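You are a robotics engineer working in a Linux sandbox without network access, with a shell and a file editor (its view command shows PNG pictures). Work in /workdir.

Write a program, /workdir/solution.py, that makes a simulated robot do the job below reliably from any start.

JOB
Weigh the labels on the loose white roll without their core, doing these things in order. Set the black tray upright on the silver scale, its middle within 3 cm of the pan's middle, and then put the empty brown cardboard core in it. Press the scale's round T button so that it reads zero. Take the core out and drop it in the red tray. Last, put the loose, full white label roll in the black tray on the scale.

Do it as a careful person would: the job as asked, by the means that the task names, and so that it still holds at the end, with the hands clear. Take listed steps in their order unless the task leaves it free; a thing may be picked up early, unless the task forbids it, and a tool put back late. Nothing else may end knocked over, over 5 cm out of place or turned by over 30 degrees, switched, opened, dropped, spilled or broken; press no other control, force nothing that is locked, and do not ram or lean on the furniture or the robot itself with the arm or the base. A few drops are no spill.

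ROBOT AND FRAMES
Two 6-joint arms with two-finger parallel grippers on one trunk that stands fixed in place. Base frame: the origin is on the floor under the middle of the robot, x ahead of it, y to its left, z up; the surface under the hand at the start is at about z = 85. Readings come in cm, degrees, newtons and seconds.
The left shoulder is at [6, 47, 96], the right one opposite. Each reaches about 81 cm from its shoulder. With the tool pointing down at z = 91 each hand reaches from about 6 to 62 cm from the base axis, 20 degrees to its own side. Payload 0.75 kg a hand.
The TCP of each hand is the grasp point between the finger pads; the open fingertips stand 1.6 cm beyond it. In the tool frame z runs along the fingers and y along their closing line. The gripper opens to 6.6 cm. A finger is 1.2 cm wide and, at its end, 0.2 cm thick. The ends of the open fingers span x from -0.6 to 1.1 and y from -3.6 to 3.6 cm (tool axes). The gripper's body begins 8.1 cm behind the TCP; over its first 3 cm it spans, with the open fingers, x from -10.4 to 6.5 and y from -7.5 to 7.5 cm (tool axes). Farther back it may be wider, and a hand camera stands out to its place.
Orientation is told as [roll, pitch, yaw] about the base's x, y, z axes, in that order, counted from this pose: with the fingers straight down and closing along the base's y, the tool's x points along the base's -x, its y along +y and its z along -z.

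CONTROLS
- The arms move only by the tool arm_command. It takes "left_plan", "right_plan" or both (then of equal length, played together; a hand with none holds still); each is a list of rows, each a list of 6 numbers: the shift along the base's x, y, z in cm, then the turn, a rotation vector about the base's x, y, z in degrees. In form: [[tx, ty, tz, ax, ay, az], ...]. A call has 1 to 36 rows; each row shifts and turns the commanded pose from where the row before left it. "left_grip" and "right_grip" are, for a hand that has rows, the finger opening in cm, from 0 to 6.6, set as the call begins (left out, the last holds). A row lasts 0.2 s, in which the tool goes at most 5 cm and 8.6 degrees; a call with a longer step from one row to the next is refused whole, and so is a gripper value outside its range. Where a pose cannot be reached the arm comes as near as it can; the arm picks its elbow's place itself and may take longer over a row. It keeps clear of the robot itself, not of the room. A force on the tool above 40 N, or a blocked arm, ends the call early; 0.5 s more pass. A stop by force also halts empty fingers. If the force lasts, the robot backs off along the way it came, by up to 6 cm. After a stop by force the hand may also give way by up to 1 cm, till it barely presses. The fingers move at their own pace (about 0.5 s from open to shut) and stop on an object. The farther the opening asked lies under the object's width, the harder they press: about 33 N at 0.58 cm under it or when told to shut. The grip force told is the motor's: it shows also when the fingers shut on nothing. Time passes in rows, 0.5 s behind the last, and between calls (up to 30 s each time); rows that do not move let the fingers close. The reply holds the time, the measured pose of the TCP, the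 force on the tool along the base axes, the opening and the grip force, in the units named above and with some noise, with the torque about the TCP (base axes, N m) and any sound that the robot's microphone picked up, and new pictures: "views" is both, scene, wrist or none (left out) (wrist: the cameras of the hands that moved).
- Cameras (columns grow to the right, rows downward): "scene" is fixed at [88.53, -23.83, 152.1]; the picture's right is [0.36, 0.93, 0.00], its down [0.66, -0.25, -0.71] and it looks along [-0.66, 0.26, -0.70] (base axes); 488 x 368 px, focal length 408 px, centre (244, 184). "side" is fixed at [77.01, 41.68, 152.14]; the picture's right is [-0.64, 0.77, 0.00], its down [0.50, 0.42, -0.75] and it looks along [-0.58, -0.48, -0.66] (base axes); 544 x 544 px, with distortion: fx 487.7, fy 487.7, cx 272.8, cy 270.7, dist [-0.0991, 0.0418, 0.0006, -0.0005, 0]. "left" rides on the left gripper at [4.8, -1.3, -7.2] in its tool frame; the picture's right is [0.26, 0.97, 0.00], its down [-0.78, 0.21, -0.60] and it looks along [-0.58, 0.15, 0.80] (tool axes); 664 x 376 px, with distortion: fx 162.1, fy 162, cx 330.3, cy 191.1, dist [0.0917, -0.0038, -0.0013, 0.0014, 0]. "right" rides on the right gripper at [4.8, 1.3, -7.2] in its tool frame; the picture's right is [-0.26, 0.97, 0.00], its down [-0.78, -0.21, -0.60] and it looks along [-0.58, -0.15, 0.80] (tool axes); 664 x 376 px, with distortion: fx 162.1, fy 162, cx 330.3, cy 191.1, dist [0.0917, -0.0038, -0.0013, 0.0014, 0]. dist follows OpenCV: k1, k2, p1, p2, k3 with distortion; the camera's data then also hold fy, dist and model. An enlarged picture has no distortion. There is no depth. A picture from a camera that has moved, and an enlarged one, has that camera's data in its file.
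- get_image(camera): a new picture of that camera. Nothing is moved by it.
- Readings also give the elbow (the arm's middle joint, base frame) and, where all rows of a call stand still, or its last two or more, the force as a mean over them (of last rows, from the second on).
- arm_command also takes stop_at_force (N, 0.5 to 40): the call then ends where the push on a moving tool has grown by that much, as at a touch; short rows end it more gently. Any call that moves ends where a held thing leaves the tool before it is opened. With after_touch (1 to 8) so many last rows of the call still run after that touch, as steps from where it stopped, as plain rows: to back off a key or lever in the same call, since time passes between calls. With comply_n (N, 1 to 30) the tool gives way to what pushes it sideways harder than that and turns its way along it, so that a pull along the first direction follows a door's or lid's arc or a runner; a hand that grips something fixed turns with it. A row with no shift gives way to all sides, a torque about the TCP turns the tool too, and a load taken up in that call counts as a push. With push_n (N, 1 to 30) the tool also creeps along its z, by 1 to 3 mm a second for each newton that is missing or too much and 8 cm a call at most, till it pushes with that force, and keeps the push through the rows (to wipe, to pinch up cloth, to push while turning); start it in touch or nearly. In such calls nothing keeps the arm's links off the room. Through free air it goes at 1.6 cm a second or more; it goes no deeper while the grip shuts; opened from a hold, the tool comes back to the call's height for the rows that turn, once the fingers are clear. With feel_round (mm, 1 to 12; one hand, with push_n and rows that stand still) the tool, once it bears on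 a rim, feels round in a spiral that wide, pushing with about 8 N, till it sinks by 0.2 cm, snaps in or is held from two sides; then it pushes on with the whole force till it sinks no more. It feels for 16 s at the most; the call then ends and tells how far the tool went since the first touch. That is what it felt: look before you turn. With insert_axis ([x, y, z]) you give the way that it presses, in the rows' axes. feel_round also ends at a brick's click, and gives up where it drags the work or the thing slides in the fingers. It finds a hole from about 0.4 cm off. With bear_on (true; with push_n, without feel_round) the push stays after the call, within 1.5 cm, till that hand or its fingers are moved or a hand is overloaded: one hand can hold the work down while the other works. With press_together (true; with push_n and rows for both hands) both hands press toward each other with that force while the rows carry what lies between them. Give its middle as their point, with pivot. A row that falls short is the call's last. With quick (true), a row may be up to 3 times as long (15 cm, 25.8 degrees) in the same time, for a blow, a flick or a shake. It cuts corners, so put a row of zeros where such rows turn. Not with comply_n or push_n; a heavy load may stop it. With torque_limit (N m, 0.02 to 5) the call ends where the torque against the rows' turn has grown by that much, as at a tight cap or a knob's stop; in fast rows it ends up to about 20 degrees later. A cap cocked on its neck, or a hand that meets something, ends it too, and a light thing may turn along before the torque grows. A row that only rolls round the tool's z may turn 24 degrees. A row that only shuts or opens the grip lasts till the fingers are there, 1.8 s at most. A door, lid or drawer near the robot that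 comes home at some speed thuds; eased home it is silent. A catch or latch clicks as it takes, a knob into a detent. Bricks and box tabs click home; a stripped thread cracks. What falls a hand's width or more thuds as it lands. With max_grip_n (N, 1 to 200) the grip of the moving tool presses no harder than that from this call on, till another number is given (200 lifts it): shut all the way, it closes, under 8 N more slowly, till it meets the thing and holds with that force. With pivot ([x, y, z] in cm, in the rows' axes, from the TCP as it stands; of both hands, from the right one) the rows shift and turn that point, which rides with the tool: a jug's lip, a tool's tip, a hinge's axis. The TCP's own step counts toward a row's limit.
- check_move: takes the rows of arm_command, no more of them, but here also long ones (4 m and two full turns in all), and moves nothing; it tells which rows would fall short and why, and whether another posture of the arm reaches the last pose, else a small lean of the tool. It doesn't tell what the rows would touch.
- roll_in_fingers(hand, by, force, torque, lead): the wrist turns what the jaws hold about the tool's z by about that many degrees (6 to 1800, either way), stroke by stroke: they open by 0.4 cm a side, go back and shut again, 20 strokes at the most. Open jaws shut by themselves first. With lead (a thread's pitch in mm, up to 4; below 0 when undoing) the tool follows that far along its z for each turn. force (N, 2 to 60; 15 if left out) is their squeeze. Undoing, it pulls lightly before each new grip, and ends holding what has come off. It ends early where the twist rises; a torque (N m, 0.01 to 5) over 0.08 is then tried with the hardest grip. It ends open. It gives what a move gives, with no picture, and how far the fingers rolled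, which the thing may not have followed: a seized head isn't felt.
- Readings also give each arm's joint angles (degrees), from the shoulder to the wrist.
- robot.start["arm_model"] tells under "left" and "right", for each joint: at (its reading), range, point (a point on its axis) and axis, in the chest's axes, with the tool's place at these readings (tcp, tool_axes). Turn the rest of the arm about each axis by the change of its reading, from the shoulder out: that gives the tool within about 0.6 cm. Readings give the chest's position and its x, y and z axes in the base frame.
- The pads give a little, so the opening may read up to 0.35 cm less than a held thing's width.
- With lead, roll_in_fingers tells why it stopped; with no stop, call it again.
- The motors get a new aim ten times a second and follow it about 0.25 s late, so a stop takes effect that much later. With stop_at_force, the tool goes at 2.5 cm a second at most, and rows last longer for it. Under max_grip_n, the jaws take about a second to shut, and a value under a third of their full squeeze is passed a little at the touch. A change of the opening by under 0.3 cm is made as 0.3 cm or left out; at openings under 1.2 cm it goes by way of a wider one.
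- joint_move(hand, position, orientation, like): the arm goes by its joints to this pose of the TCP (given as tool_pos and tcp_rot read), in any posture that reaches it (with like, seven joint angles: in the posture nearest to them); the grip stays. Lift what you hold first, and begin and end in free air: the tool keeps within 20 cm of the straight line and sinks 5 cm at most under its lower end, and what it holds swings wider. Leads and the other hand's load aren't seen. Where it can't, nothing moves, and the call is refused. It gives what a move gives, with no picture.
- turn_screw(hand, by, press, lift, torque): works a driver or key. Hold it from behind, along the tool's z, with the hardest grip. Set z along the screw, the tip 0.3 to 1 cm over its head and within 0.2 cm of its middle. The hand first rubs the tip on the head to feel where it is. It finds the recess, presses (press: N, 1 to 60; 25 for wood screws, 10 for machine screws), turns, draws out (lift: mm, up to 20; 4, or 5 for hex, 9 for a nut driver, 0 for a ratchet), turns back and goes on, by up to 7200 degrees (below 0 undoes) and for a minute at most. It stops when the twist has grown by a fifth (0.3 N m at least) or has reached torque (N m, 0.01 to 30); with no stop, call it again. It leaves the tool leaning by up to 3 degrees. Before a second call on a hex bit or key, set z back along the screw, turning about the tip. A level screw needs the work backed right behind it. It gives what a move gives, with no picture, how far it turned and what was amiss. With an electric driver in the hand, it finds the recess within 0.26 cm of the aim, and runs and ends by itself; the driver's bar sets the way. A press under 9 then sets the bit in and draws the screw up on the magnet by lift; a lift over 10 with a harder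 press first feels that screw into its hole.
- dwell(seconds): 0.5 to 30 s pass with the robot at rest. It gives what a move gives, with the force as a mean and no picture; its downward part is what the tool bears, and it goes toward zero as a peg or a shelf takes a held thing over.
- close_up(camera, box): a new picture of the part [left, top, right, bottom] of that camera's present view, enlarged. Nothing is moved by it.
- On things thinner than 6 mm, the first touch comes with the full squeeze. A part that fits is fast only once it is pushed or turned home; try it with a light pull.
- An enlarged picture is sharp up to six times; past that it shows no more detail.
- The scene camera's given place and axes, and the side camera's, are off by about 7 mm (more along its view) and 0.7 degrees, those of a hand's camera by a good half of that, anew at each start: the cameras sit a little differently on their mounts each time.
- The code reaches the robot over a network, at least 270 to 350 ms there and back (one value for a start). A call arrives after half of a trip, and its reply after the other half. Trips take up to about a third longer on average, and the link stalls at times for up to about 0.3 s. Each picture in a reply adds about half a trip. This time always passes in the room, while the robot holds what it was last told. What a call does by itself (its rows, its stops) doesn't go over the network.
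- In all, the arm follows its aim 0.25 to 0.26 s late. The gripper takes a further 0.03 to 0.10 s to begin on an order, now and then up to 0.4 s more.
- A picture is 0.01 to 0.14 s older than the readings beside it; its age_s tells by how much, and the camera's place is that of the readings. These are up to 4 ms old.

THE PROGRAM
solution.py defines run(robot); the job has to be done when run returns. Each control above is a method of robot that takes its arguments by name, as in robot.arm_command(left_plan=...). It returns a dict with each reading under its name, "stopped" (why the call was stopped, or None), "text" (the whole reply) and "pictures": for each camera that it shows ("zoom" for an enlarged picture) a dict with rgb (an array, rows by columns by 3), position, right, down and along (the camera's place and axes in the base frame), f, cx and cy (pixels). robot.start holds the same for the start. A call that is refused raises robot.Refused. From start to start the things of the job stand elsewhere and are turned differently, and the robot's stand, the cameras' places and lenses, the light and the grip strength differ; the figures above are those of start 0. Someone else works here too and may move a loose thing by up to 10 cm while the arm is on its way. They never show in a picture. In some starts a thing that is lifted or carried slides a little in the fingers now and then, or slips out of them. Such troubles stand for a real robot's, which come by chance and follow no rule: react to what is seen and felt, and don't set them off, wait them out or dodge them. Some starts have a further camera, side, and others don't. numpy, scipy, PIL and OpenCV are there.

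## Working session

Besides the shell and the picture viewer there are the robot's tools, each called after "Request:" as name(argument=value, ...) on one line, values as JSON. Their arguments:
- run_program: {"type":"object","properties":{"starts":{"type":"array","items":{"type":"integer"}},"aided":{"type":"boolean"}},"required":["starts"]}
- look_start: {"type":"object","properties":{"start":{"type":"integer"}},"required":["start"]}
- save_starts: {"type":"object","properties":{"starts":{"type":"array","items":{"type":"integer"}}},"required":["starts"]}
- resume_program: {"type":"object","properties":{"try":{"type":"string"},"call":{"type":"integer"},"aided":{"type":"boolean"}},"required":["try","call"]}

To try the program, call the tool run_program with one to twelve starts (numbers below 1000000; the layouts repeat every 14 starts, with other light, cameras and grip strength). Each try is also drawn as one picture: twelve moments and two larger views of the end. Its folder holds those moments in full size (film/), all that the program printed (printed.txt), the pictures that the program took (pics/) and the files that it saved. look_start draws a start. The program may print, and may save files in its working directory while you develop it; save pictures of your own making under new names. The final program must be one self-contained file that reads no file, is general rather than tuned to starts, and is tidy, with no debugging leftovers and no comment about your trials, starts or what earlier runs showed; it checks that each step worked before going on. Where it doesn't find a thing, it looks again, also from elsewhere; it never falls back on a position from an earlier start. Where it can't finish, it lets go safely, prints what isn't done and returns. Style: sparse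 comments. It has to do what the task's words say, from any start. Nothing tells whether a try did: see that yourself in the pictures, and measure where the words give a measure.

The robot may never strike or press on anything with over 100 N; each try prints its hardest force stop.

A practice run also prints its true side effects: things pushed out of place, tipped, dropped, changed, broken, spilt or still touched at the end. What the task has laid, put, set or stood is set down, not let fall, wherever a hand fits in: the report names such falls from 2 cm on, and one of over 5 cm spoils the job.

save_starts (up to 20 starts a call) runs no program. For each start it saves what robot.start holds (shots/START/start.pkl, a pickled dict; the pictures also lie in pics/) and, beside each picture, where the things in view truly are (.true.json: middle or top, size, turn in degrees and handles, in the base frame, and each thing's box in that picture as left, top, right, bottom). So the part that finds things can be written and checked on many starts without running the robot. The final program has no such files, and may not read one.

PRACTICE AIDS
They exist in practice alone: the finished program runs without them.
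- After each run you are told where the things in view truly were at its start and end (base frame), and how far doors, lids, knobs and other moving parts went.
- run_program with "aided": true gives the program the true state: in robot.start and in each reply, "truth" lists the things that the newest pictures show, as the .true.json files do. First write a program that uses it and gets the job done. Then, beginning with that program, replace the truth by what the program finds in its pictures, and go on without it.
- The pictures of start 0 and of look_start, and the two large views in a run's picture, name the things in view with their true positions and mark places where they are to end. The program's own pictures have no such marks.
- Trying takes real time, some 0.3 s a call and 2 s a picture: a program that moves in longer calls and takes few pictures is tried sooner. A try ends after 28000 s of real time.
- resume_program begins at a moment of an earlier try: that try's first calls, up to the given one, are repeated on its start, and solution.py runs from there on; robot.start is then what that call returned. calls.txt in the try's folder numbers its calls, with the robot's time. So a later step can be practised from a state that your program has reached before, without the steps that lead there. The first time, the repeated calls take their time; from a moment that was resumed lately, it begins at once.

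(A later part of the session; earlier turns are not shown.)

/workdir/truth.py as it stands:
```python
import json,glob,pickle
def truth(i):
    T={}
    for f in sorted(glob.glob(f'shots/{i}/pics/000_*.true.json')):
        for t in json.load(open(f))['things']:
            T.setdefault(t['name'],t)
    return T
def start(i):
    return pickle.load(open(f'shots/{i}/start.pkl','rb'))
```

View /workdir/v/a.png

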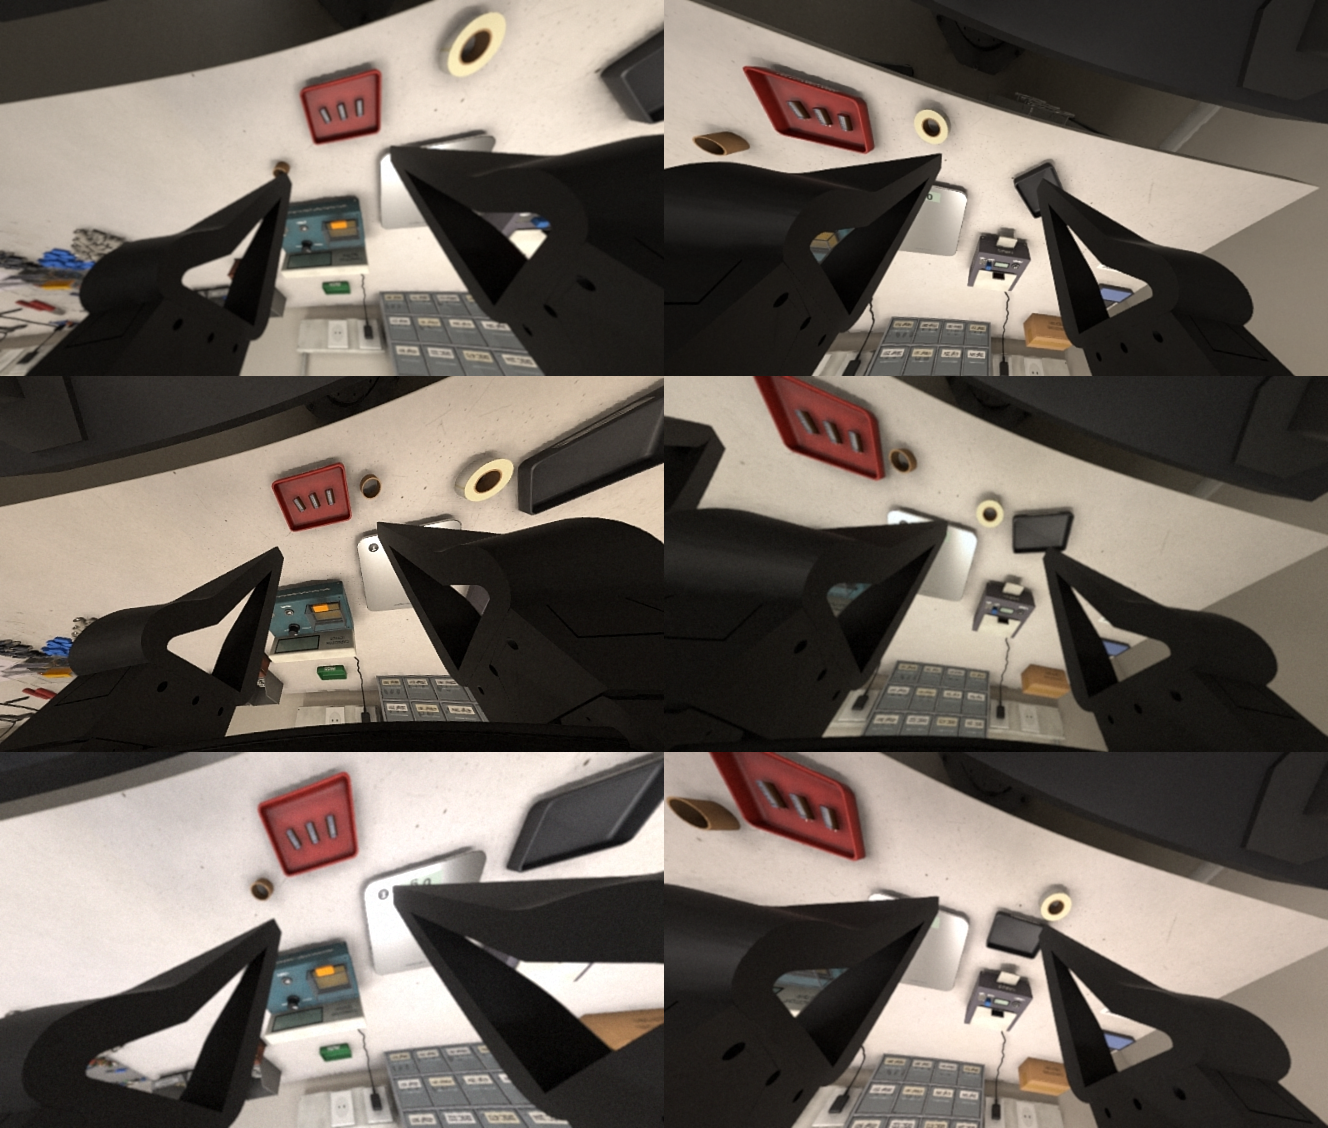

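```bash
cd /workdir; python3 -c "
from truth import *
import numpy as np
from scipy.spatial.transform import Rotation as Ro
R0=np.diag([-1.,1,-1])
np.set_printoptions(precision=3,suppress=True,linewidth=200)
for i in range(20):
    s=start(i)
    o=[]
    for h in ['left','right']:
        p=s['pictures'][h]
        R=Ro.from_euler('xyz',s[h+'_tcp_rot'],degrees=True).as_matrix()@R0
        o+= [R.T@(p['position']-np.array(s[h+'_tool_pos'])),R.T@p['along'],p['f'],p['cx'],p['cy'],p['dist'][:1]]
    print(i,*o, 'dist' in s['pictures']['scene'])
T=truth(0)
for k in ['label printer','printer lid','print key','label roll']:
    for i in range(20):
        T=truth(i)
        if k in T: print(i,T[k],T['parts scale']['centre']); break
"
```

```text
0 [ 4.806 -1.335 -7.247] [-0.575  0.153  0.804] 162.1 330.3 191.1 [0.092] [ 4.881  1.328 -7.227] [-0.576 -0.153  0.803] 162.1 330.3 191.1 [0.092] False
1 [ 4.885 -1.323 -7.229] [-0.575  0.155  0.803] 162.1 330.3 191.1 [0.092] [ 4.808  1.345 -7.229] [-0.576 -0.152  0.804] 162.1 330.3 191.1 [0.092] False
2 [ 4.878 -1.305 -7.228] [-0.578  0.153  0.802] 162.1 330.3 191.1 [0.092] [ 4.77   1.282 -7.213] [-0.578 -0.153  0.802] 162.1 330.3 191.1 [0.092] False
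3 [ 4.778 -1.282 -7.221] [-0.576  0.153  0.803] 162.1 330.3 191.1 [0.092] [ 4.908  1.286 -7.217] [-0.577 -0.153  0.803] 162.1 330.3 191.1 [0.092] False
4 [ 4.8   -1.315 -7.201] [-0.577  0.152  0.802] 162.1 330.3 191.1 [0.092] [ 4.737  1.277 -7.019] [-0.577 -0.153  0.803] 162.1 330.3 191.1 [0.092] False
5 [ 4.856 -1.283 -7.239] [-0.578  0.153  0.801] 162.1 330.3 191.1 [0.092] [ 4.79   1.282 -7.214] [-0.578 -0.152  0.802] 162.1 330.3 191.1 [0.092] False
6 [ 4.878 -1.329 -7.224] [-0.576  0.152  0.803] 162.1 330.3 191.1 [0.092] [ 4.778  1.358 -7.206] [-0.577 -0.153  0.802] 162.1 330.3 191.1 [0.092] False
7 [ 4.846 -1.275 -7.236] [-0.576  0.153  0.803] 162.1 330.3 191.1 [0.092] [ 4.766  1.305 -7.267] [-0.575 -0.153  0.803] 162.1 330.3 191.1 [0.092] False
8 [ 4.805 -1.303 -7.229] [-0.577  0.153  0.803] 162.1 330.3 191.1 [0.092] [ 4.871  1.275 -7.229] [-0.576 -0.152  0.803] 162.1 330.3 191.1 [0.092] False
9 [ 4.828 -1.242 -7.221] [-0.577  0.152  0.802] 162.1 330.3 191.1 [0.092] [ 4.83   1.227 -7.217] [-0.578 -0.155  0.801] 162.1 330.3 191.1 [0.092] False
10 [ 4.798 -1.337 -7.247] [-0.578  0.151  0.802] 162.1 330.3 191.1 [0.092] [ 4.893  1.322 -7.224] [-0.578 -0.154  0.802] 162.1 330.3 191.1 [0.092] False
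11 [ 4.785 -1.275 -7.206] [-0.578  0.154  0.802] 162.1 330.3 191.1 [0.092] [ 4.901  1.251 -7.203] [-0.578 -0.152  0.802] 162.1 330.3 191.1 [0.092] False
12 [ 4.871 -1.314 -7.24 ] [-0.578  0.152  0.802] 162.1 330.3 191.1 [0.092] [ 4.818  1.302 -7.261] [-0.577 -0.153  0.802] 162.1 330.3 191.1 [0.092] False
13 [ 4.851 -1.234 -7.25 ] [-0.577  0.152  0.803] 162.1 330.3 191.1 [0.092] [ 4.805  1.24  -7.221] [-0.576 -0.153  0.803] 162.1 330.3 191.1 [0.092] False
14 [ 4.846 -1.233 -7.218] [-0.577  0.153  0.802] 162.1 330.3 191.1 [0.092] [ 4.803  1.23  -7.237] [-0.578 -0.151  0.802] 162.1 330.3 191.1 [0.092] False
15 [ 4.868 -1.26  -7.232] [-0.578  0.153  0.802] 162.1 330.3 191.1 [0.092] [ 4.778  1.227 -7.216] [-0.577 -0.152  0.803] 162.1 330.3 191.1 [0.092] False
16 [ 4.788 -1.243 -7.21 ] [-0.577  0.154  0.802] 162.1 330.3 191.1 [0.092] [ 4.883  1.234 -7.231] [-0.577 -0.152  0.802] 162.1 330.3 191.1 [0.092] False
17 [ 4.805 -1.25  -7.221] [-0.577  0.154  0.802] 162.1 330.3 191.1 [0.092] [ 4.85   1.207 -7.227] [-0.578 -0.152  0.802] 162.1 330.3 191.1 [0.092] False
18 [ 4.811 -1.24  -7.245] [-0.578  0.152  0.802] 162.1 330.3 191.1 [0.092] [ 4.883  1.243 -7.246] [-0.576 -0.154  0.803] 162.1 330.3 191.1 [0.092] False
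19 [ 4.856 -1.253 -7.228] [-0.576  0.154  0.803] 162.1 330.3 191.1 [0.092] [ 4.813  1.23  -7.207] [-0.577 -0.151  0.803] 162.1 330.3 191.1 [0.092] False
2 {'name': 'label printer', 'centre': [56.1, 20.0, 87.7], 'size': [13.0, 18.8, 5.5], 'yaw': -90.0, 'tilt': 0, 'foot_top_z': [85.0, 90.5], 'box': [317, 211, 384, 272]} [48.0, 0.0, 85.9]
18 {'name': 'printer lid', 'centre': [60.3, 20.0, 90.8], 'handles': [[56.4, 20.0, 91.9]], 'moves': 'turns', 'axis': [0.0, 1.0, 0.0], 'pivot': [65.2, 20.0, 91.0], 'now': -0.0, 'shut_open': [0.0, 100.0], 'box': [269, 213, 321, 247]} [48.0, 0.0, 85.9]
2 {'name': 'print key', 'centre': [53.1, 23.5, 90.7], 'handles': [[53.1, 23.5, 90.8]], 'moves': 'slides', 'axis': [0.0, 0.0, -1.0], 'now': -0.0, 'shut_open': [0.0, 0.2], 'box': [363, 240, 372, 247]} [48.0, 0.0, 85.9]
18 {'name': 'label roll', 'centre': [60.6, 20.0, 88.5], 'size': [4.8, 4.6, 2.6], 'yaw': -90.0, 'tilt': 0, 'foot_top_z': [87.2, 89.8], 'box': [287, 215, 308, 220]} [48.0, 0.0, 85.9]
```

```bash
cd /workdir; cat > solution.py <<'E'
import numpy as np, pickle
def run(robot):
    print([a for a in dir(robot) if not a.startswith('_')])
    out={}
    r=robot.close_up(camera='side',box=[100,90,420,250]); out['a']=r; print(r['text']); print({k:v for k,v in r['pictures']['zoom'].items() if k!='rgb'}, r['pictures']['zoom']['rgb'].shape)
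    r=robot.close_up(camera='scene',box=[110,170,410,368]); out['b']=r
    r=robot.close_up(camera='scene',box=[225,228,315,288]); out['c']=r
    r=robot.close_up(camera='right',box=[230,100,450,240]); out['d']=r;  print({k:v for k,v in r['pictures']['zoom'].items() if k!='rgb'}, r['pictures']['zoom']['rgb'].shape)
    r=robot.get_image(camera='left'); print(r.keys(), r['text'])
    r=robot.check_move(left_plan=[[27,-9,-15,0,0,0]]); print(r)
    for k in range(3):
        r=robot.arm_command(left_plan=[[0,0,0,0,0,0]]*2); print(r['text'])
    r=robot.arm_command(left_plan=[[1,2,0,0,0,8]]*5+[[0,0,0,0,0,8]]*6); print(r['text'])
    r=robot.dwell(seconds=1); print(r['text'])
    r=robot.close_up(camera='scene',box=[230,0,488,190]); out['e']=r
    r=robot.close_up(camera='side',box=[240,90,544,360]); out['f']=r
    pickle.dump(out,open('out.pkl','wb'))
E
```

```text
(no output)
```

Request:
run_program(starts=[0], aided=true)

```text
start 0: the program ran to its end; ended at 13 s after 13 calls; force stops 0; side effects: none; picture: runs/002_start0/film.png
truly, at the start (base frame, cm): weighing tray middle [38.4, 23.0, 86.1], turned -135.0 degrees; parts scale pan top [54.8, 0.0, 86.8], turned -90.0 degrees; empty label core middle [42.1, -27.3, 86.3], turned 161.0 degrees; parts scale tare button middle [44.4, -5.5, 86.9], slid to -0.0 (shut 0.0, open 0.2); reject tray middle [34.0, -14.0, 86.1], turned -90.0 degrees; spare label roll middle [30.7, 1.0, 86.3], turned -9.0 degrees; 1000 microfarad 16 volt radial capacitor middle [34.0, -14.0, 86.0], turned 8.0 degrees; 1000 microfarad 16 volt radial capacitor middle [34.0, -16.6, 86.0], turned 16.0 degrees; 1000 microfarad 16 volt radial capacitor middle [34.0, -11.4, 86.0], turned 0.0 degrees; tester cover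 middle [56.4, -17.8, 92.0], turned to -0.0 degrees (shut 0.0, open 100.0); tester start key middle [55.8, -26.5, 90.2], slid to -0.0 (shut 0.0, open 0.2); parts scale middle [53.0, 0.0, 85.9], turned -90.0 degrees; tester switch middle [55.5, -31.3, 90.8], slid to 0.0 (shut 0.0, open 1.4); printer switch middle [58.3, 16.7, 91.3], slid to 0.0 (shut 0.0, open 1.4); tester dial middle [61.8, -27.5, 90.9], turned to 0.0 degrees (shut 0.0, open 120.0); capacitor tester middle [61.0, -24.0, 90.0], turned -90.0 degrees
truly, at the end (base frame, cm): weighing tray middle [38.4, 23.0, 86.1], turned -135.0 degrees; parts scale pan top [54.8, 0.0, 86.8], turned -90.0 degrees; empty label core middle [42.1, -27.3, 86.3], turned 161.0 degrees; parts scale tare button middle [44.4, -5.5, 86.9], slid to -0.0 (shut 0.0, open 0.2); reject tray middle [34.0, -14.0, 86.1], turned -90.0 degrees; spare label roll middle [30.7, 1.0, 86.3], turned -9.0 degrees; 1000 microfarad 16 volt radial capacitor middle [34.0, -14.0, 86.0], turned 8.0 degrees; 1000 microfarad 16 volt radial capacitor middle [34.0, -16.6, 86.0], turned 16.0 degrees; 1000 microfarad 16 volt radial capacitor middle [34.0, -11.4, 86.0], turned 0.0 degrees; tester cover middle [56.4, -17.8, 92.0], turned to -0.0 degrees (shut 0.0, open 100.0); printer switch middle [58.3, 16.7, 91.3], slid to 0.0 (shut 0.0, open 1.4); print key middle [58.1, 23.5, 90.7], slid to -0.0 (shut 0.0, open 0.2); tester start key middle [55.8, -26.5, 90.2], slid to -0.0 (shut 0.0, open 0.2); parts scale middle [53.0, 0.0, 85.9], turned -90.0 degrees; tester switch middle [55.5, -31.3, 90.8], slid to 0.0 (shut 0.0, open 1.4); label printer middle [61.1, 20.0, 87.7], turned -90.0 degrees
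truly, parts that move: parts scale tare button slides from 0 (shut) to 2 (open) mm: -0 at the start, -0 to -0 on the way, -0 at the end; tester cover turns from 0 (shut) to 100 (open) degrees: -0 at the start, -0 to -0 on the way, -0 at the end; tester start key slides from 0 (shut) to 2 (open) mm: -0 at the start, -0 to -0 on the way, -0 at the end; tester switch slides from 0 (shut) to 14 (open) mm: 0 at the start, 0 to 0 on the way, 0 at the end; printer switch slides from 0 (shut) to 14 (open) mm: 0 at the start, 0 to 0 on the way, 0 at the end; tester dial turns from 0 (shut) to 120 (open) degrees: 0 at the start, 0 to 0 on the way, 0 at the end; print key slides from 0 (shut) to 2 (open) mm: -0 at the start, -0 to -0 on the way, -0 at the end
 11.7, 0.0, 75.1, 0.1, 93.8, 50.8]
right_elbow: [13.5, -37.7, 124.21]
left joints allow a turn about the tool's z of: [230.0, -110.0]
chest position: [0.0, -0.01, 96.01]
chest axes: [[1.0, 0.0, 0.0], [0.0, 1.0, 0.0], [0.0, 0.0, 1.0]]
clock: 6.6
left_tool_pos: [27.56, 9.28, 105.79]
left_tcp_rot: [0.5, 0.3, -0.1]
left_force: [0.7, -1.0, 0.1]
left_mean force: [0.38, -1.04, 0.55]
left_torque: [0.14, -0.03, -0.01]
left_finger_gap: 6.61
left_gripper_force: 0.1
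left_joint angles: [60.2, 15.5, 0.0, 69.8, 0.1, 95.3, 60.1]
left_elbow: [12.8, 35.1, 123.3]
right_tool_pos: [32.21, -14.6, 105.9]
right_tcp_rot: [-0.4, 0.4, 0.1]
right_force: [-2.3, -1.9, -1.3]
right_mean force: [-1.84, -2.62, -1.62]
right_torque: [0.19, 0.0, 0.04]
right_finger_gap: 6.61
right_gripper_force: 0.0
right_joint angles: [51.0, 11.7, 0.0, 75.0, 0.1, 93.8, 50.8]
right_elbow: [13.5, -37.7, 124.21]
left joints allow a turn about the tool's z of: [230.0, -110.0]
chest position: [0.0, -0.01, 96.01]
chest axes: [[1.0, 0.0, 0.0], [0.0, 1.0, 0.0], [0.0, 0.0, 1.0]]
clock: 9.6
left_tool_pos: [32.61, 19.05, 105.38]
left_tcp_rot: [0.8, -1.7, 87.2]
left_force: [6.1, -8.3, 1.0]
left_torque: [-0.17, 0.02, -0.02]
left_finger_gap: 6.61
left_gripper_force: 0.1
left_joint angles: [46.7, 6.2, 0.0, 83.4, -0.6, 92.0, 133.9]
left_elbow: [12.3, 40.3, 125.2]
right_tool_pos: [32.21, -14.59, 105.91]
right_tcp_rot: [-0.4, 0.4, 0.1]
right_force: [-1.8, -1.7, -1.4]
right_torque: [0.13, -0.02, 0.01]
right_finger_gap: 6.61
right_gripper_force: 0.1
right_joint angles: [51.0, 11.7, 0.0, 75.0, 0.1, 93.8, 50.8]
right_elbow: [13.5, -37.7, 124.21]
left joints allow a turn about the tool's z of: [310.0, -40.0]
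chest position: [0.0, -0.01, 96.01]
chest axes: [[1.0, 0.0, 0.0], [0.0, 1.0, 0.0], [0.0, 0.0, 1.0]]
clock: 11.5
left_tool_pos: [32.61, 19.08, 105.4]
left_tcp_rot: [0.8, -1.7, 87.3]
left_force: [5.9, -6.9, 0.0]
left_mean force: [5.88, -7.41, 0.59]
left_torque: [-0.17, 0.0, -0.04]
left_finger_gap: 6.61
left_gripper_force: 0.1
left_joint angles: [46.7, 6.2, 0.0, 83.4, -0.6, 92.1, 134.0]
left_elbow: [12.3, 40.3, 125.2]
right_tool_pos: [32.21, -14.59, 105.91]
right_tcp_rot: [-0.4, 0.4, 0.1]
right_force: [-1.2, -1.0, -0.9]
right_mean force: [-1.07, -1.89, -1.05]
right_torque: [0.13, 0.0, 0.01]
right_finger_gap: 6.61
right_gripper_force: 0.1
right_joint angles: [51.0, 11.7, 0.0, 75.0, 0.1, 93.9, 50.8]
right_elbow: [13.5, -37.7, 124.21]
chest position: [0.0, -0.01, 96.01]
chest axes: [[1.0, 0.0, 0.0], [0.0, 1.0, 0.0], [0.0, 0.0, 1.0]]
```

```bash
cd /workdir; ls -R runs | head -60; head -c 2500 runs/002_start0/printed.txt; cat runs/002_start0/calls.txt; grep -n "check\|fall" runs/002_start0/printed.txt | cut -c1-900
```

```text
runs:
002_start0

runs/002_start0:
calls.txt
film
film.png
out.pkl
pics
printed.txt
solution.py

runs/002_start0/film:
00_0s.png
01_0s.png
02_5s.png
03_5s.png
04_5s.png
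05_5s.png
06_11s.png
07_11s.png
08_11s.png
09_11s.png
10_13s.png
11_13s.png

runs/002_start0/pics:
000_left.json
000_left.png
000_right.json
000_right.png
000_scene.json
000_scene.png
000_side.json
000_side.png
001_zoom.json
001_zoom.png
002_zoom.json
002_zoom.png
003_zoom.json
003_zoom.png
004_zoom.json
004_zoom.png
005_left.json
005_left.png
014_zoom.json
014_zoom.png
015_zoom.json
015_zoom.png
['Refused', 'start']
1.66 times; it has an f, cx and cy of its own
{'position': array([ 77.01,  41.68, 152.14]), 'right': array([-0.641 ,  0.7675,  0.    ]), 'down': array([ 0.5039,  0.4209, -0.7543]), 'along': array([-0.5789, -0.4835, -0.6565]), 'f': 810.0, 'cx': 293.9, 'cy': 442.9, 'age_s': 0.03} (544, 544, 3)
{'position': array([ 27.39, -13.24, 113.13]), 'right': array([ 0.2548,  0.9669, -0.0091]), 'down': array([ 0.7819, -0.2004,  0.5904]), 'along': array([ 0.5691, -0.1576, -0.807 ]), 'f': 445.1, 'cx': 308.8, 'cy': 243.2, 'age_s': 0.023} (377, 664, 3)
dict_keys(['stopped', 'text', 'taken', 'truth', 'pictures']) taken
{'stopped': None, 'text': 'left hand would fall short: row 1 (row 1: the arm is stretched; short by 13.4 cm and 0.0 degrees; no clear posture reaches the last pose from here)', 'left hand would fall short': 'row 1 (row 1: the arm is stretched; short by 13.4 cm and 0.0 degrees; no clear posture reaches the last pose from here)', 'truth': [{'name': 'weighing tray', 'centre': [38.4, 23.0, 86.1], 'size': [11.0, 8.0, 2.2], 'yaw': -135.0, 'tilt': 0, 'foot_top_z': [85.0, 87.2]}, {'name': 'parts scale pan', 'top': [54.8, 0.0, 86.8], 'size': [14.6, 14.0], 'yaw': -90.0}, {'name': 'empty label core', 'centre': [42.1, -27.3, 86.3], 'size': [2.8, 2.7, 2.6], 'yaw': 161.0, 'tilt': 0, 'foot_top_z': [85.0, 87.6]}, {'name': 'parts scale tare button', 'centre': [44.4, -5.5, 86.9],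 'handles': [[44.4, -5.5, 87.1]], 'moves': 'slides', 'axis': [0.0, 0.0, -1.0], 'now': -0.0, 'shut_open': [0.0, 0.2]}, {'name': 'reject tray', 'centre': [34.0, -14.0, 86.1], 'size': [11.0, 8.0, 2.2], 'yaw': -90.0, 'tilt': 0, 'foot_top_z': [85.0, 87.2]}, {'name': 'spare label roll', 'centre': [30.7, 1.0, 86.3], 'size': [4.8, 4.6, 2.6], 'yaw': -9.0, 'tilt': 0, 'foot_top_z': [85.0, 87.6]}, {'name': '1000 microfarad 16 volt radial capacitor', 'centre': [34.0, -14.0, 86.0], 'size': [2.1, 1.3, 1.3], 'yaw': 8.0, 'tilt': 0, 'foot_top_z': [85.4, 86.7]}, {'name': '1000 microfarad 16 volt radial capacitor', 'centre': [34.0, -16.6, 86.0], 'size': [2.1, 1.3, 1.3], 'yaw': 16.0, 'tilt': 0, 'foot_top_z': [85.4, 86.7]}, {'name': '1000 microfarad 16 volt radial capacitor', 'centre': [34.0, -11.4, 86.0], 'size': [2.1, 1.3, 1.3], 'yaw': 0.0, 'tilt': 0, 'foot_top_z': [85.4, 86.7]}, {'name': 'tester cover', 'centre': [56.4, -17.8, 92.0], 'handles': [[52.8, -17.8, 92.3]], 'moves': 'turns', 'axis': [0.0, 1.0, 0.0], 'pivot': [61.3, -17.8, 90.4], 'now': -0.0, 'shut_open': [0.0, 100.0]}, {'name': 'tester start1 0.2 s close_up
2 0.7 s close_up
3 1.2 s close_up
4 1.8 s close_up
5 2.3 s get_image
6 2.8 s check_move
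7 4.1 s arm_command
8 5.3 s arm_command
9 6.6 s arm_command
10 9.6 s arm_command
11 11.5 s dwell
12 11.8 s close_up
13 12.3 s close_up
6:{'stopped': None, 'text': 'left hand would fall short: row 1 (row 1: the arm is stretched; short by 13.4 cm and 0.0 degrees; no clear posture reaches the last pose from here)', 'left hand would fall short': 'row 1 (row 1: the arm is stretched; short by 13.4 cm and 0.0 degrees; no clear posture reaches the last pose from here)', 'truth': [{'name': 'weighing tray', 'centre': [38.4, 23.0, 86.1], 'size': [11.0, 8.0, 2.2], 'yaw': -135.0, 'tilt': 0, 'foot_top_z': [85.0, 87.2]}, {'name': 'parts scale pan', 'top': [54.8, 0.0, 86.8], 'size': [14.6, 14.0], 'yaw': -90.0}, {'name': 'empty label core', 'centre': [42.1, -27.3, 86.3], 'size': [2.8, 2.7, 2.6], 'yaw': 161.0, 'tilt': 0, 'foot_top_z': [85.0, 87.6]}, {'name': 'parts scale tare button', 'centre': [44.4, -5.5, 86.9], 'handles': [[44.4, -5.5, 87.1]], 'moves': 'slides', 'axis': [0.0, 0.0, -1.0], 'now': -0.0, 'shut_open': [0.0, 0.2]}, {'name':
```

```bash
cd /workdir; cat > mont.py <<'E'
import sys,cv2,numpy as np
def mont(ims,cols,w=None,out='v/a.png',labels=None):
    ims=[cv2.imread(i) if isinstance(i,str) else i for i in ims]
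    if w: ims=[cv2.resize(i,(w,int(round(i.shape[0]*w/i.shape[1]))),interpolation=cv2.INTER_AREA if w<i.shape[1] else cv2.INTER_CUBIC) for i in ims]
    H=max(i.shape[0] for i in ims);W=max(i.shape[1] for i in ims)
    rows=(len(ims)+cols-1)//cols
    o=np.zeros((H*rows,W*cols,3),np.uint8)
    for k,i in enumerate(ims):
        i=i.copy()
        if i.ndim==2: i=cv2.cvtColor(i,cv2.COLOR_GRAY2BGR)
        if labels: cv2.putText(i,str(labels[k]),(3,15),0,0.5,(0,255,255),1)
        o[k//cols*H:k//cols*H+i.shape[0],k%cols*W:k%cols*W+i.shape[1]]=i
    cv2.imwrite(out,o)
if __name__=='__main__':
    mont(sys.argv[3:],int(sys.argv[1]),int(sys.argv[2]),labels=[s.split('/')[-1][:-4] for s in sys.argv[3:]])
E
cd runs/002_start0/pics; python3 -c "
import sys; sys.path.insert(0,'/workdir')
from mont import *
mont(['001_zoom.png','002_zoom.png','003_zoom.png','004_zoom.png','014_zoom.png','015_zoom.png'],3,out='/workdir/v/a.png')"
```

```text
(no output)
```

View /workdir/v/a.png

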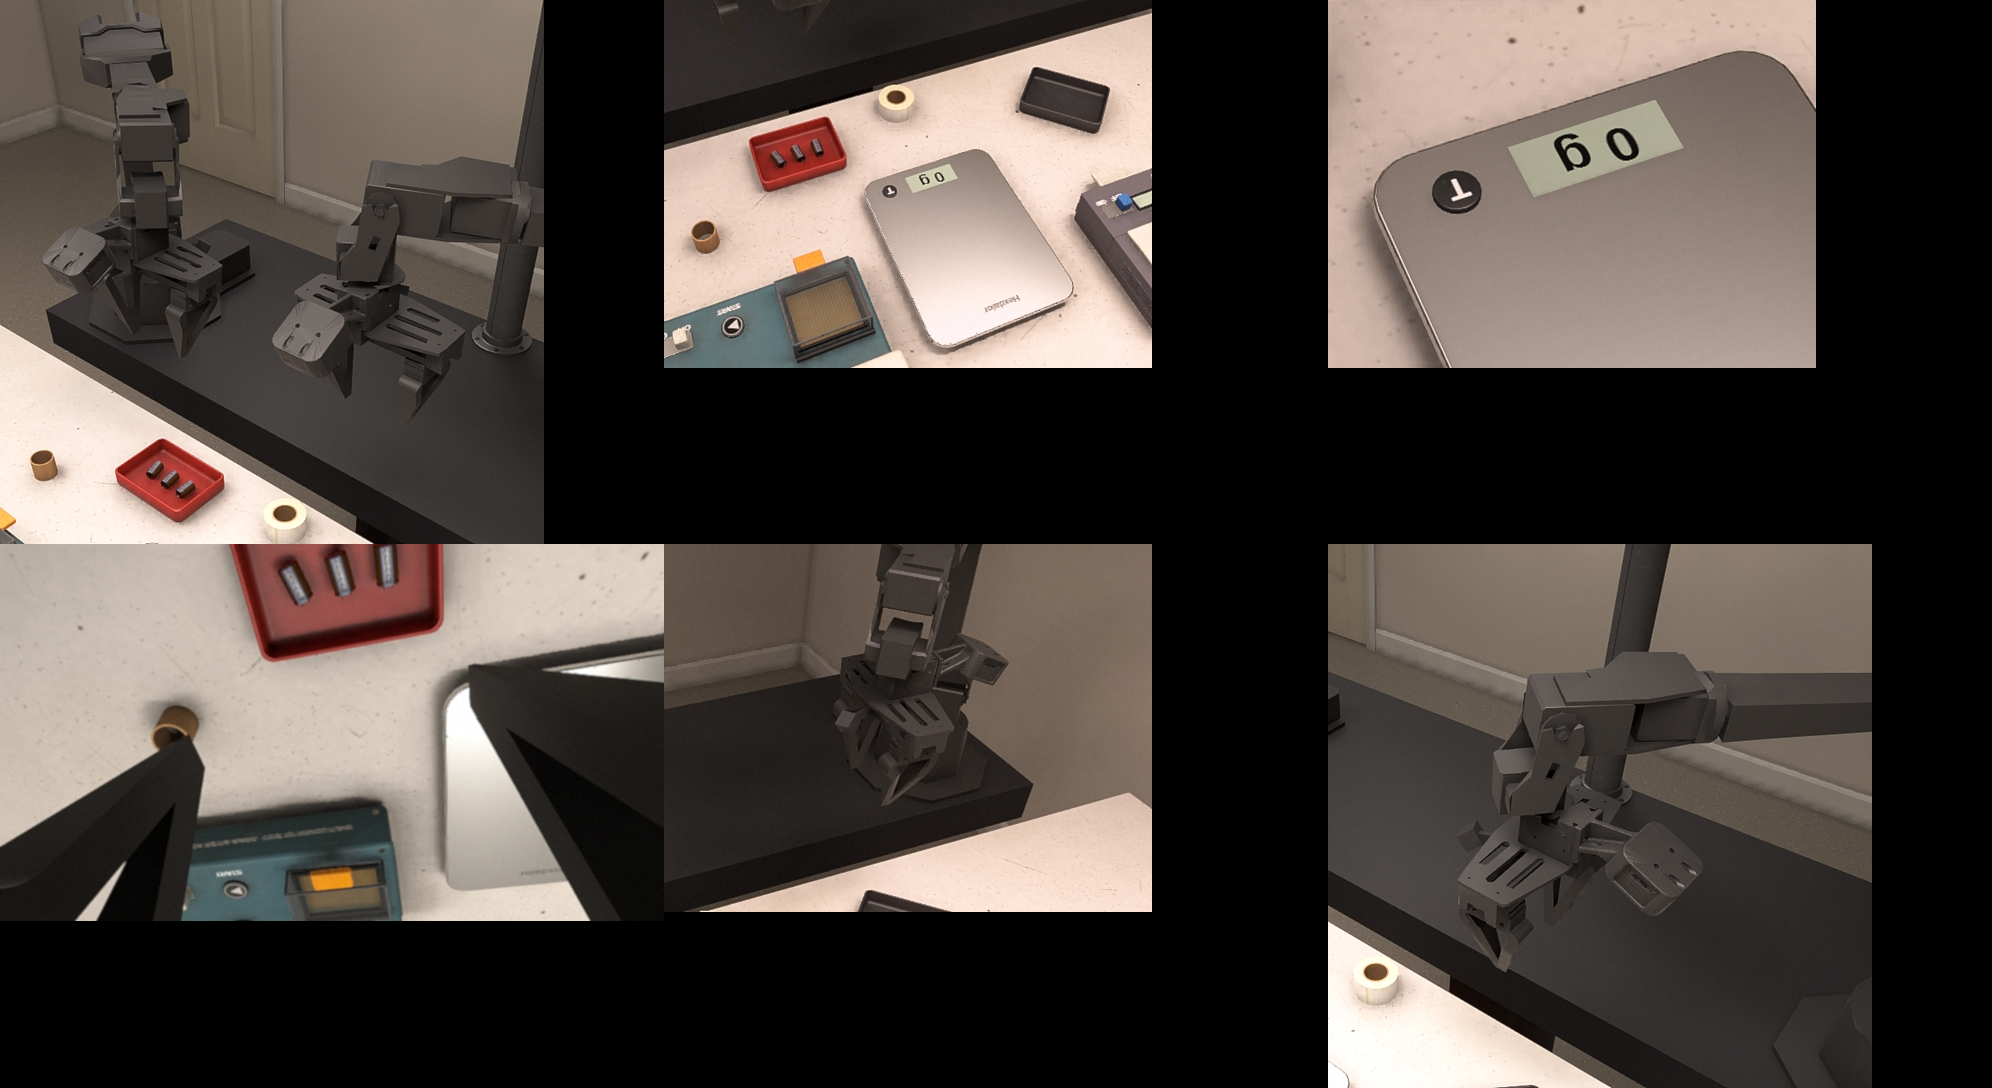

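```bash
cd /workdir; cat > solution.py <<'E'
import numpy as np, pickle
from scipy.spatial.transform import Rotation as Ro
R0=np.diag([-1.,1,-1])
SH={'left':np.array([6,47,96.]),'right':np.array([6,-47,96.])}
def rot(az,lean): return Ro.from_euler('yz',[-lean,az],degrees=True).as_matrix()@R0
def u(a): return np.array([np.cos(np.radians(a)),np.sin(np.radians(a)),0])
def radial(h,p): return np.degrees(np.arctan2(p[1]-SH[h][1],p[0]-SH[h][0]))
def wrap(a): return (a+180)%360-180
UP=np.array([0,0,1.])
class J:
    def __init__(s,robot):
        s.r=robot; s.st=robot.start; s.log=[]; s.T={}; s.upd(robot.start,'start')
        s.cmd={h:list(s.pose(h)) for h in SH}
    def upd(s,r,tag):
        if 'left_tool_pos' in r: s.st=r
        for t in r.get('truth',[]): s.T[t['name']]=t
        r=dict(r); r['tag']=tag; r['state']={k:v for k,v in s.st.items() if k not in('pictures','truth','text')}; r['T']=dict(s.T)
        if hasattr(s,'cmd'): r['cmd']={h:(c[0].copy(),c[1].copy()) for h,c in s.cmd.items()}
        s.log.append(r)
    def pose(s,h): return np.array(s.st[h+'_tool_pos']),Ro.from_euler('xyz',s.st[h+'_tcp_rot'],degrees=True).as_matrix()@R0
    def step(s,h,d,w=np.zeros(3),v=2.5,tag='move',**k):
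        n=int(max(1,np.ceil(np.linalg.norm(d)/v),np.ceil(np.linalg.norm(w)/7)))
        r=s.r.arm_command(**{h+'_plan':[list(map(float,np.r_[d,w]/n))]*n},**k)
        s.cmd[h]=[s.cmd[h][0]+d,Ro.from_rotvec(w,degrees=True).as_matrix()@s.cmd[h][1]]
        s.upd(r,tag)
        if r['stopped']: print('stopped',tag,r['stopped'])
    def go(s,h,p,R,it=1,v=2.5,tag='move'):
        for i in range(it):
            q,Q=s.pose(h)
            w=Ro.from_matrix(R@Q.T).as_rotvec(degrees=True)
            if i and np.linalg.norm(p-q)<0.15 and np.linalg.norm(w)<1: break
            s.step(h,p-q,w,v,tag)
    def grip(s,h,g,**k): s.step(h,np.zeros(3),tag='grip',**{h+'_grip':g},**k); s.upd(s.r.dwell(seconds=0.5),'dwell')
    def pic(s,c,tag): s.upd(s.r.get_image(camera=c),tag)
    def c(s,n): return np.array(s.T[n].get('centre',s.T[n].get('top')))
def run(robot):
    j=J(robot)
    try: job(j)
    finally: pickle.dump(j.log,open('log.pkl','wb'))
def park(j,h):
    p=np.array([24,32 if h=='left' else -32,104.]); j.go(h,p,rot(radial(h,p),10),tag='park')
def pick(j,h,g,R,tag,gap,**k):
    z=R[:,2]*[1,1,0]
    j.step(h,np.zeros(3),**{h+'_grip':gap})
    j.go(h,g+UP*10-z*5,R); j.pic(h,tag+'_10')
    j.go(h,g+UP*5-z*4,R,2); j.pic(h,tag+'_5')
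    j.go(h,g+UP*2.5-z*2,R,3,1); j.pic(h,tag+'_2')
    j.go(h,g,R,3,0.7); j.pic(h,tag+'_0')
    j.grip(h,0,**k); j.pic(h,tag+'_shut')
    j.go(h,g+UP*5,R,1,1); j.pic(h,tag+'_lift')
def place(j,h,g,R,tag,gap):
    z=R[:,2]*[1,1,0]
    j.go(h,g+UP*4-z*3,R,2); j.pic(h,tag+'_4')
    j.go(h,g+UP*2,R,3,1); j.pic(h,tag+'_2')
    j.go(h,g,R,3,0.5); j.pic(h,tag+'_0')
    j.grip(h,gap); j.pic(h,tag+'_open')
    j.go(h,g+UP*5-z*4,R,1,1); j.pic(h,tag+'_off')
def job(j):
    L=35
    park(j,'right'); park(j,'left'); j.pic('scene','scene0')
    pan=j.c('parts scale pan'); t=j.c('weighing tray'); yaw=j.T['weighing tray']['yaw']
    ra=radial('left',t)
    az=min([yaw+90,yaw-90],key=lambda a:abs(wrap(a-ra)))
    g=t+u(az+90)*5.35; g[2]=87.6
    pick(j,'left',g,rot(az,L),'tray',4.0)
    a2=radial('left',pan)+15
    g=pan+u(a2+90)*5.35; g[2]=87.6+1.8
    place(j,'left',g,rot(a2,L),'trayput',2.5)
    park(j,'left'); j.pic('scene','scene1')
    g=j.c('empty label core'); g[2]=87.3
    pick(j,'right',g,rot(radial('right',g),L),'core',6.0,max_grip_n=10)
    t=j.c('weighing tray'); a=radial('right',t)
    g=t-u(a)*1.5; g[2]=87.3+2.1
    place(j,'right',g,rot(a,L),'coreput',4.5)
    b=j.c('parts scale tare button'); R=rot(radial('right',b),20)
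    j.step('right',np.zeros(3),right_grip=0)
    tip=R[:,2]*1.6; b[2]=87.1
    j.go('right',b-tip+UP*6,R,2); j.pic('right','btn_6'); j.pic('scene','scene2')
    j.go('right',b-tip+UP*2,R,3,1); j.pic('right','btn_2')
    for i in range(8):
        j.step('right',-UP*0.4,tag='press')
        if j.st['right_force'][2]>14: break
    j.pic('right','btn_0')
    j.go('right',b-tip+UP*6,R,1,1); j.pic('right','btn_off')
    g=j.c('empty label core'); g[2]=87.3+2.1
    pick(j,'right',g,rot(a,L),'core2',5.0,max_grip_n=10)
    t=j.c('reject tray'); g=t+[-2.3,-3.6,0]; g[2]=87.3+0.6
    place(j,'right',g,rot(45,L),'coredrop',3.6)
    park(j,'right'); j.pic('scene','scene3')
    g=j.c('spare label roll'); g[2]=87.3
    pick(j,'left',g,rot(radial('left',g),L),'roll',6.6,max_grip_n=20)
    t=j.c('weighing tray'); g=t.copy(); g[2]=87.3+2.1
    place(j,'left',g,rot(radial('left',g),L),'rollput',6.0)
    park(j,'left'); j.pic('scene','scene4')
E
```

```text
(no output)
```

Request:
run_program(starts=[0], aided=true)

```text
start 0: the program ran to its end; ended at 202 s after 164 calls; force stops 0; side effects: spent roll on the floor; picture: runs/003_start0/film.png
truly, at the start (base frame, cm): weighing tray middle [38.4, 23.0, 86.1], turned -135.0 degrees; parts scale pan top [54.8, 0.0, 86.8], turned -90.0 degrees; empty label core middle [42.1, -27.3, 86.3], turned 161.0 degrees; parts scale tare button middle [44.4, -5.5, 86.9], slid to -0.0 (shut 0.0, open 0.2); reject tray middle [34.0, -14.0, 86.1], turned -90.0 degrees; spare label roll middle [30.7, 1.0, 86.3], turned -9.0 degrees; 1000 microfarad 16 volt radial capacitor middle [34.0, -14.0, 86.0], turned 8.0 degrees; 1000 microfarad 16 volt radial capacitor middle [34.0, -16.6, 86.0], turned 16.0 degrees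; 1000 microfarad 16 volt radial capacitor middle [34.0, -11.4, 86.0], turned 0.0 degrees; tester cover middle [56.4, -17.8, 92.0], turned to -0.0 degrees (shut 0.0, open 100.0); tester start key middle [55.8, -26.5, 90.2], slid to -0.0 (shut 0.0, open 0.2); parts scale middle [53.0, 0.0, 85.9], turned -90.0 degrees; tester switch middle [55.5, -31.3, 90.8], slid to 0.0 (shut 0.0, open 1.4); printer switch middle [58.3, 16.7, 91.3], slid to 0.0 (shut 0.0, open 1.4); tester dial middle [61.8, -27.5, 90.9], turned to 0.0 degrees (shut 0.0, open 120.0); capacitor tester middle [61.0, -24.0, 90.0], turned -90.0 degrees
truly, at the end (base frame, cm): weighing tray middle [51.8, -0.3, 87.9], turned -114.0 degrees; parts scale pan top [54.6, -0.2, 86.8], turned -90.0 degrees; empty label core middle [37.3, -25.9, 1.3], turned 106.0 degrees; parts scale tare button middle [44.2, -5.7, 86.9], slid to -0.0 (shut 0.0, open 0.2); reject tray middle [31.2, -15.8, 86.1], turned -89.0 degrees; spare label roll middle [52.1, 0.1, 88.5], turned 8.0 degrees; 1000 microfarad 16 volt radial capacitor middle [29.6, -17.8, 86.1], turned 7.0 degrees; 1000 microfarad 16 volt radial capacitor middle [28.6, -15.8, 86.1], turned 1.0 degrees; 1000 microfarad 16 volt radial capacitor middle [28.6, -13.8, 86.1], turned 1.0 degrees; tester switch middle [55.5, -31.3, 90.8], slid to 0.0 (shut 0.0, open 1.4); tester start key middle [55.8, -26.5, 90.2], slid to -0.0 (shut 0.0, open 0.2); tester cover middle [56.4, -17.8, 92.0], turned to -0.0 degrees (shut 0.0, open 100.0); print key middle [58.1, 23.5, 90.7], slid to -0.0 (shut 0.0, open 0.2); tester dial middle [61.8, -27.5, 90.9], turned to 0.0 degrees (shut 0.0, open 120.0); printer switch middle [58.3, 16.7, 91.3], slid to 0.0 (shut 0.0, open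 1.4); capacitor tester middle [61.0, -24.0, 90.0], turned -90.0 degrees
truly, parts that move: parts scale tare button slides from 0 (shut) to 2 (open) mm: -0 at the start, -0 to 2 on the way, -0 at the end; tester cover turns from 0 (shut) to 100 (open) degrees: -0 at the start, -0 to -0 on the way, -0 at the end; tester start key slides from 0 (shut) to 2 (open) mm: -0 at the start, -0 to -0 on the way, -0 at the end; tester switch slides from 0 (shut) to 14 (open) mm: 0 at the start, 0 to 0 on the way, 0 at the end; printer switch slides from 0 (shut) to 14 (open) mm: 0 at the start, 0 to 0 on the way, 0 at the end; tester dial turns from 0 (shut) to 120 (open) degrees: 0 at the start, 0 to 0 on the way, 0 at the end; print key slides from 0 (shut) to 2 (open) mm: -0 at the start, -0 to -0 on the way, -0 at the end; printer lid turns from 0 (shut) to 100 (open) degrees: -0 at the start, -0 to -0 on the way, -0 at the end
```

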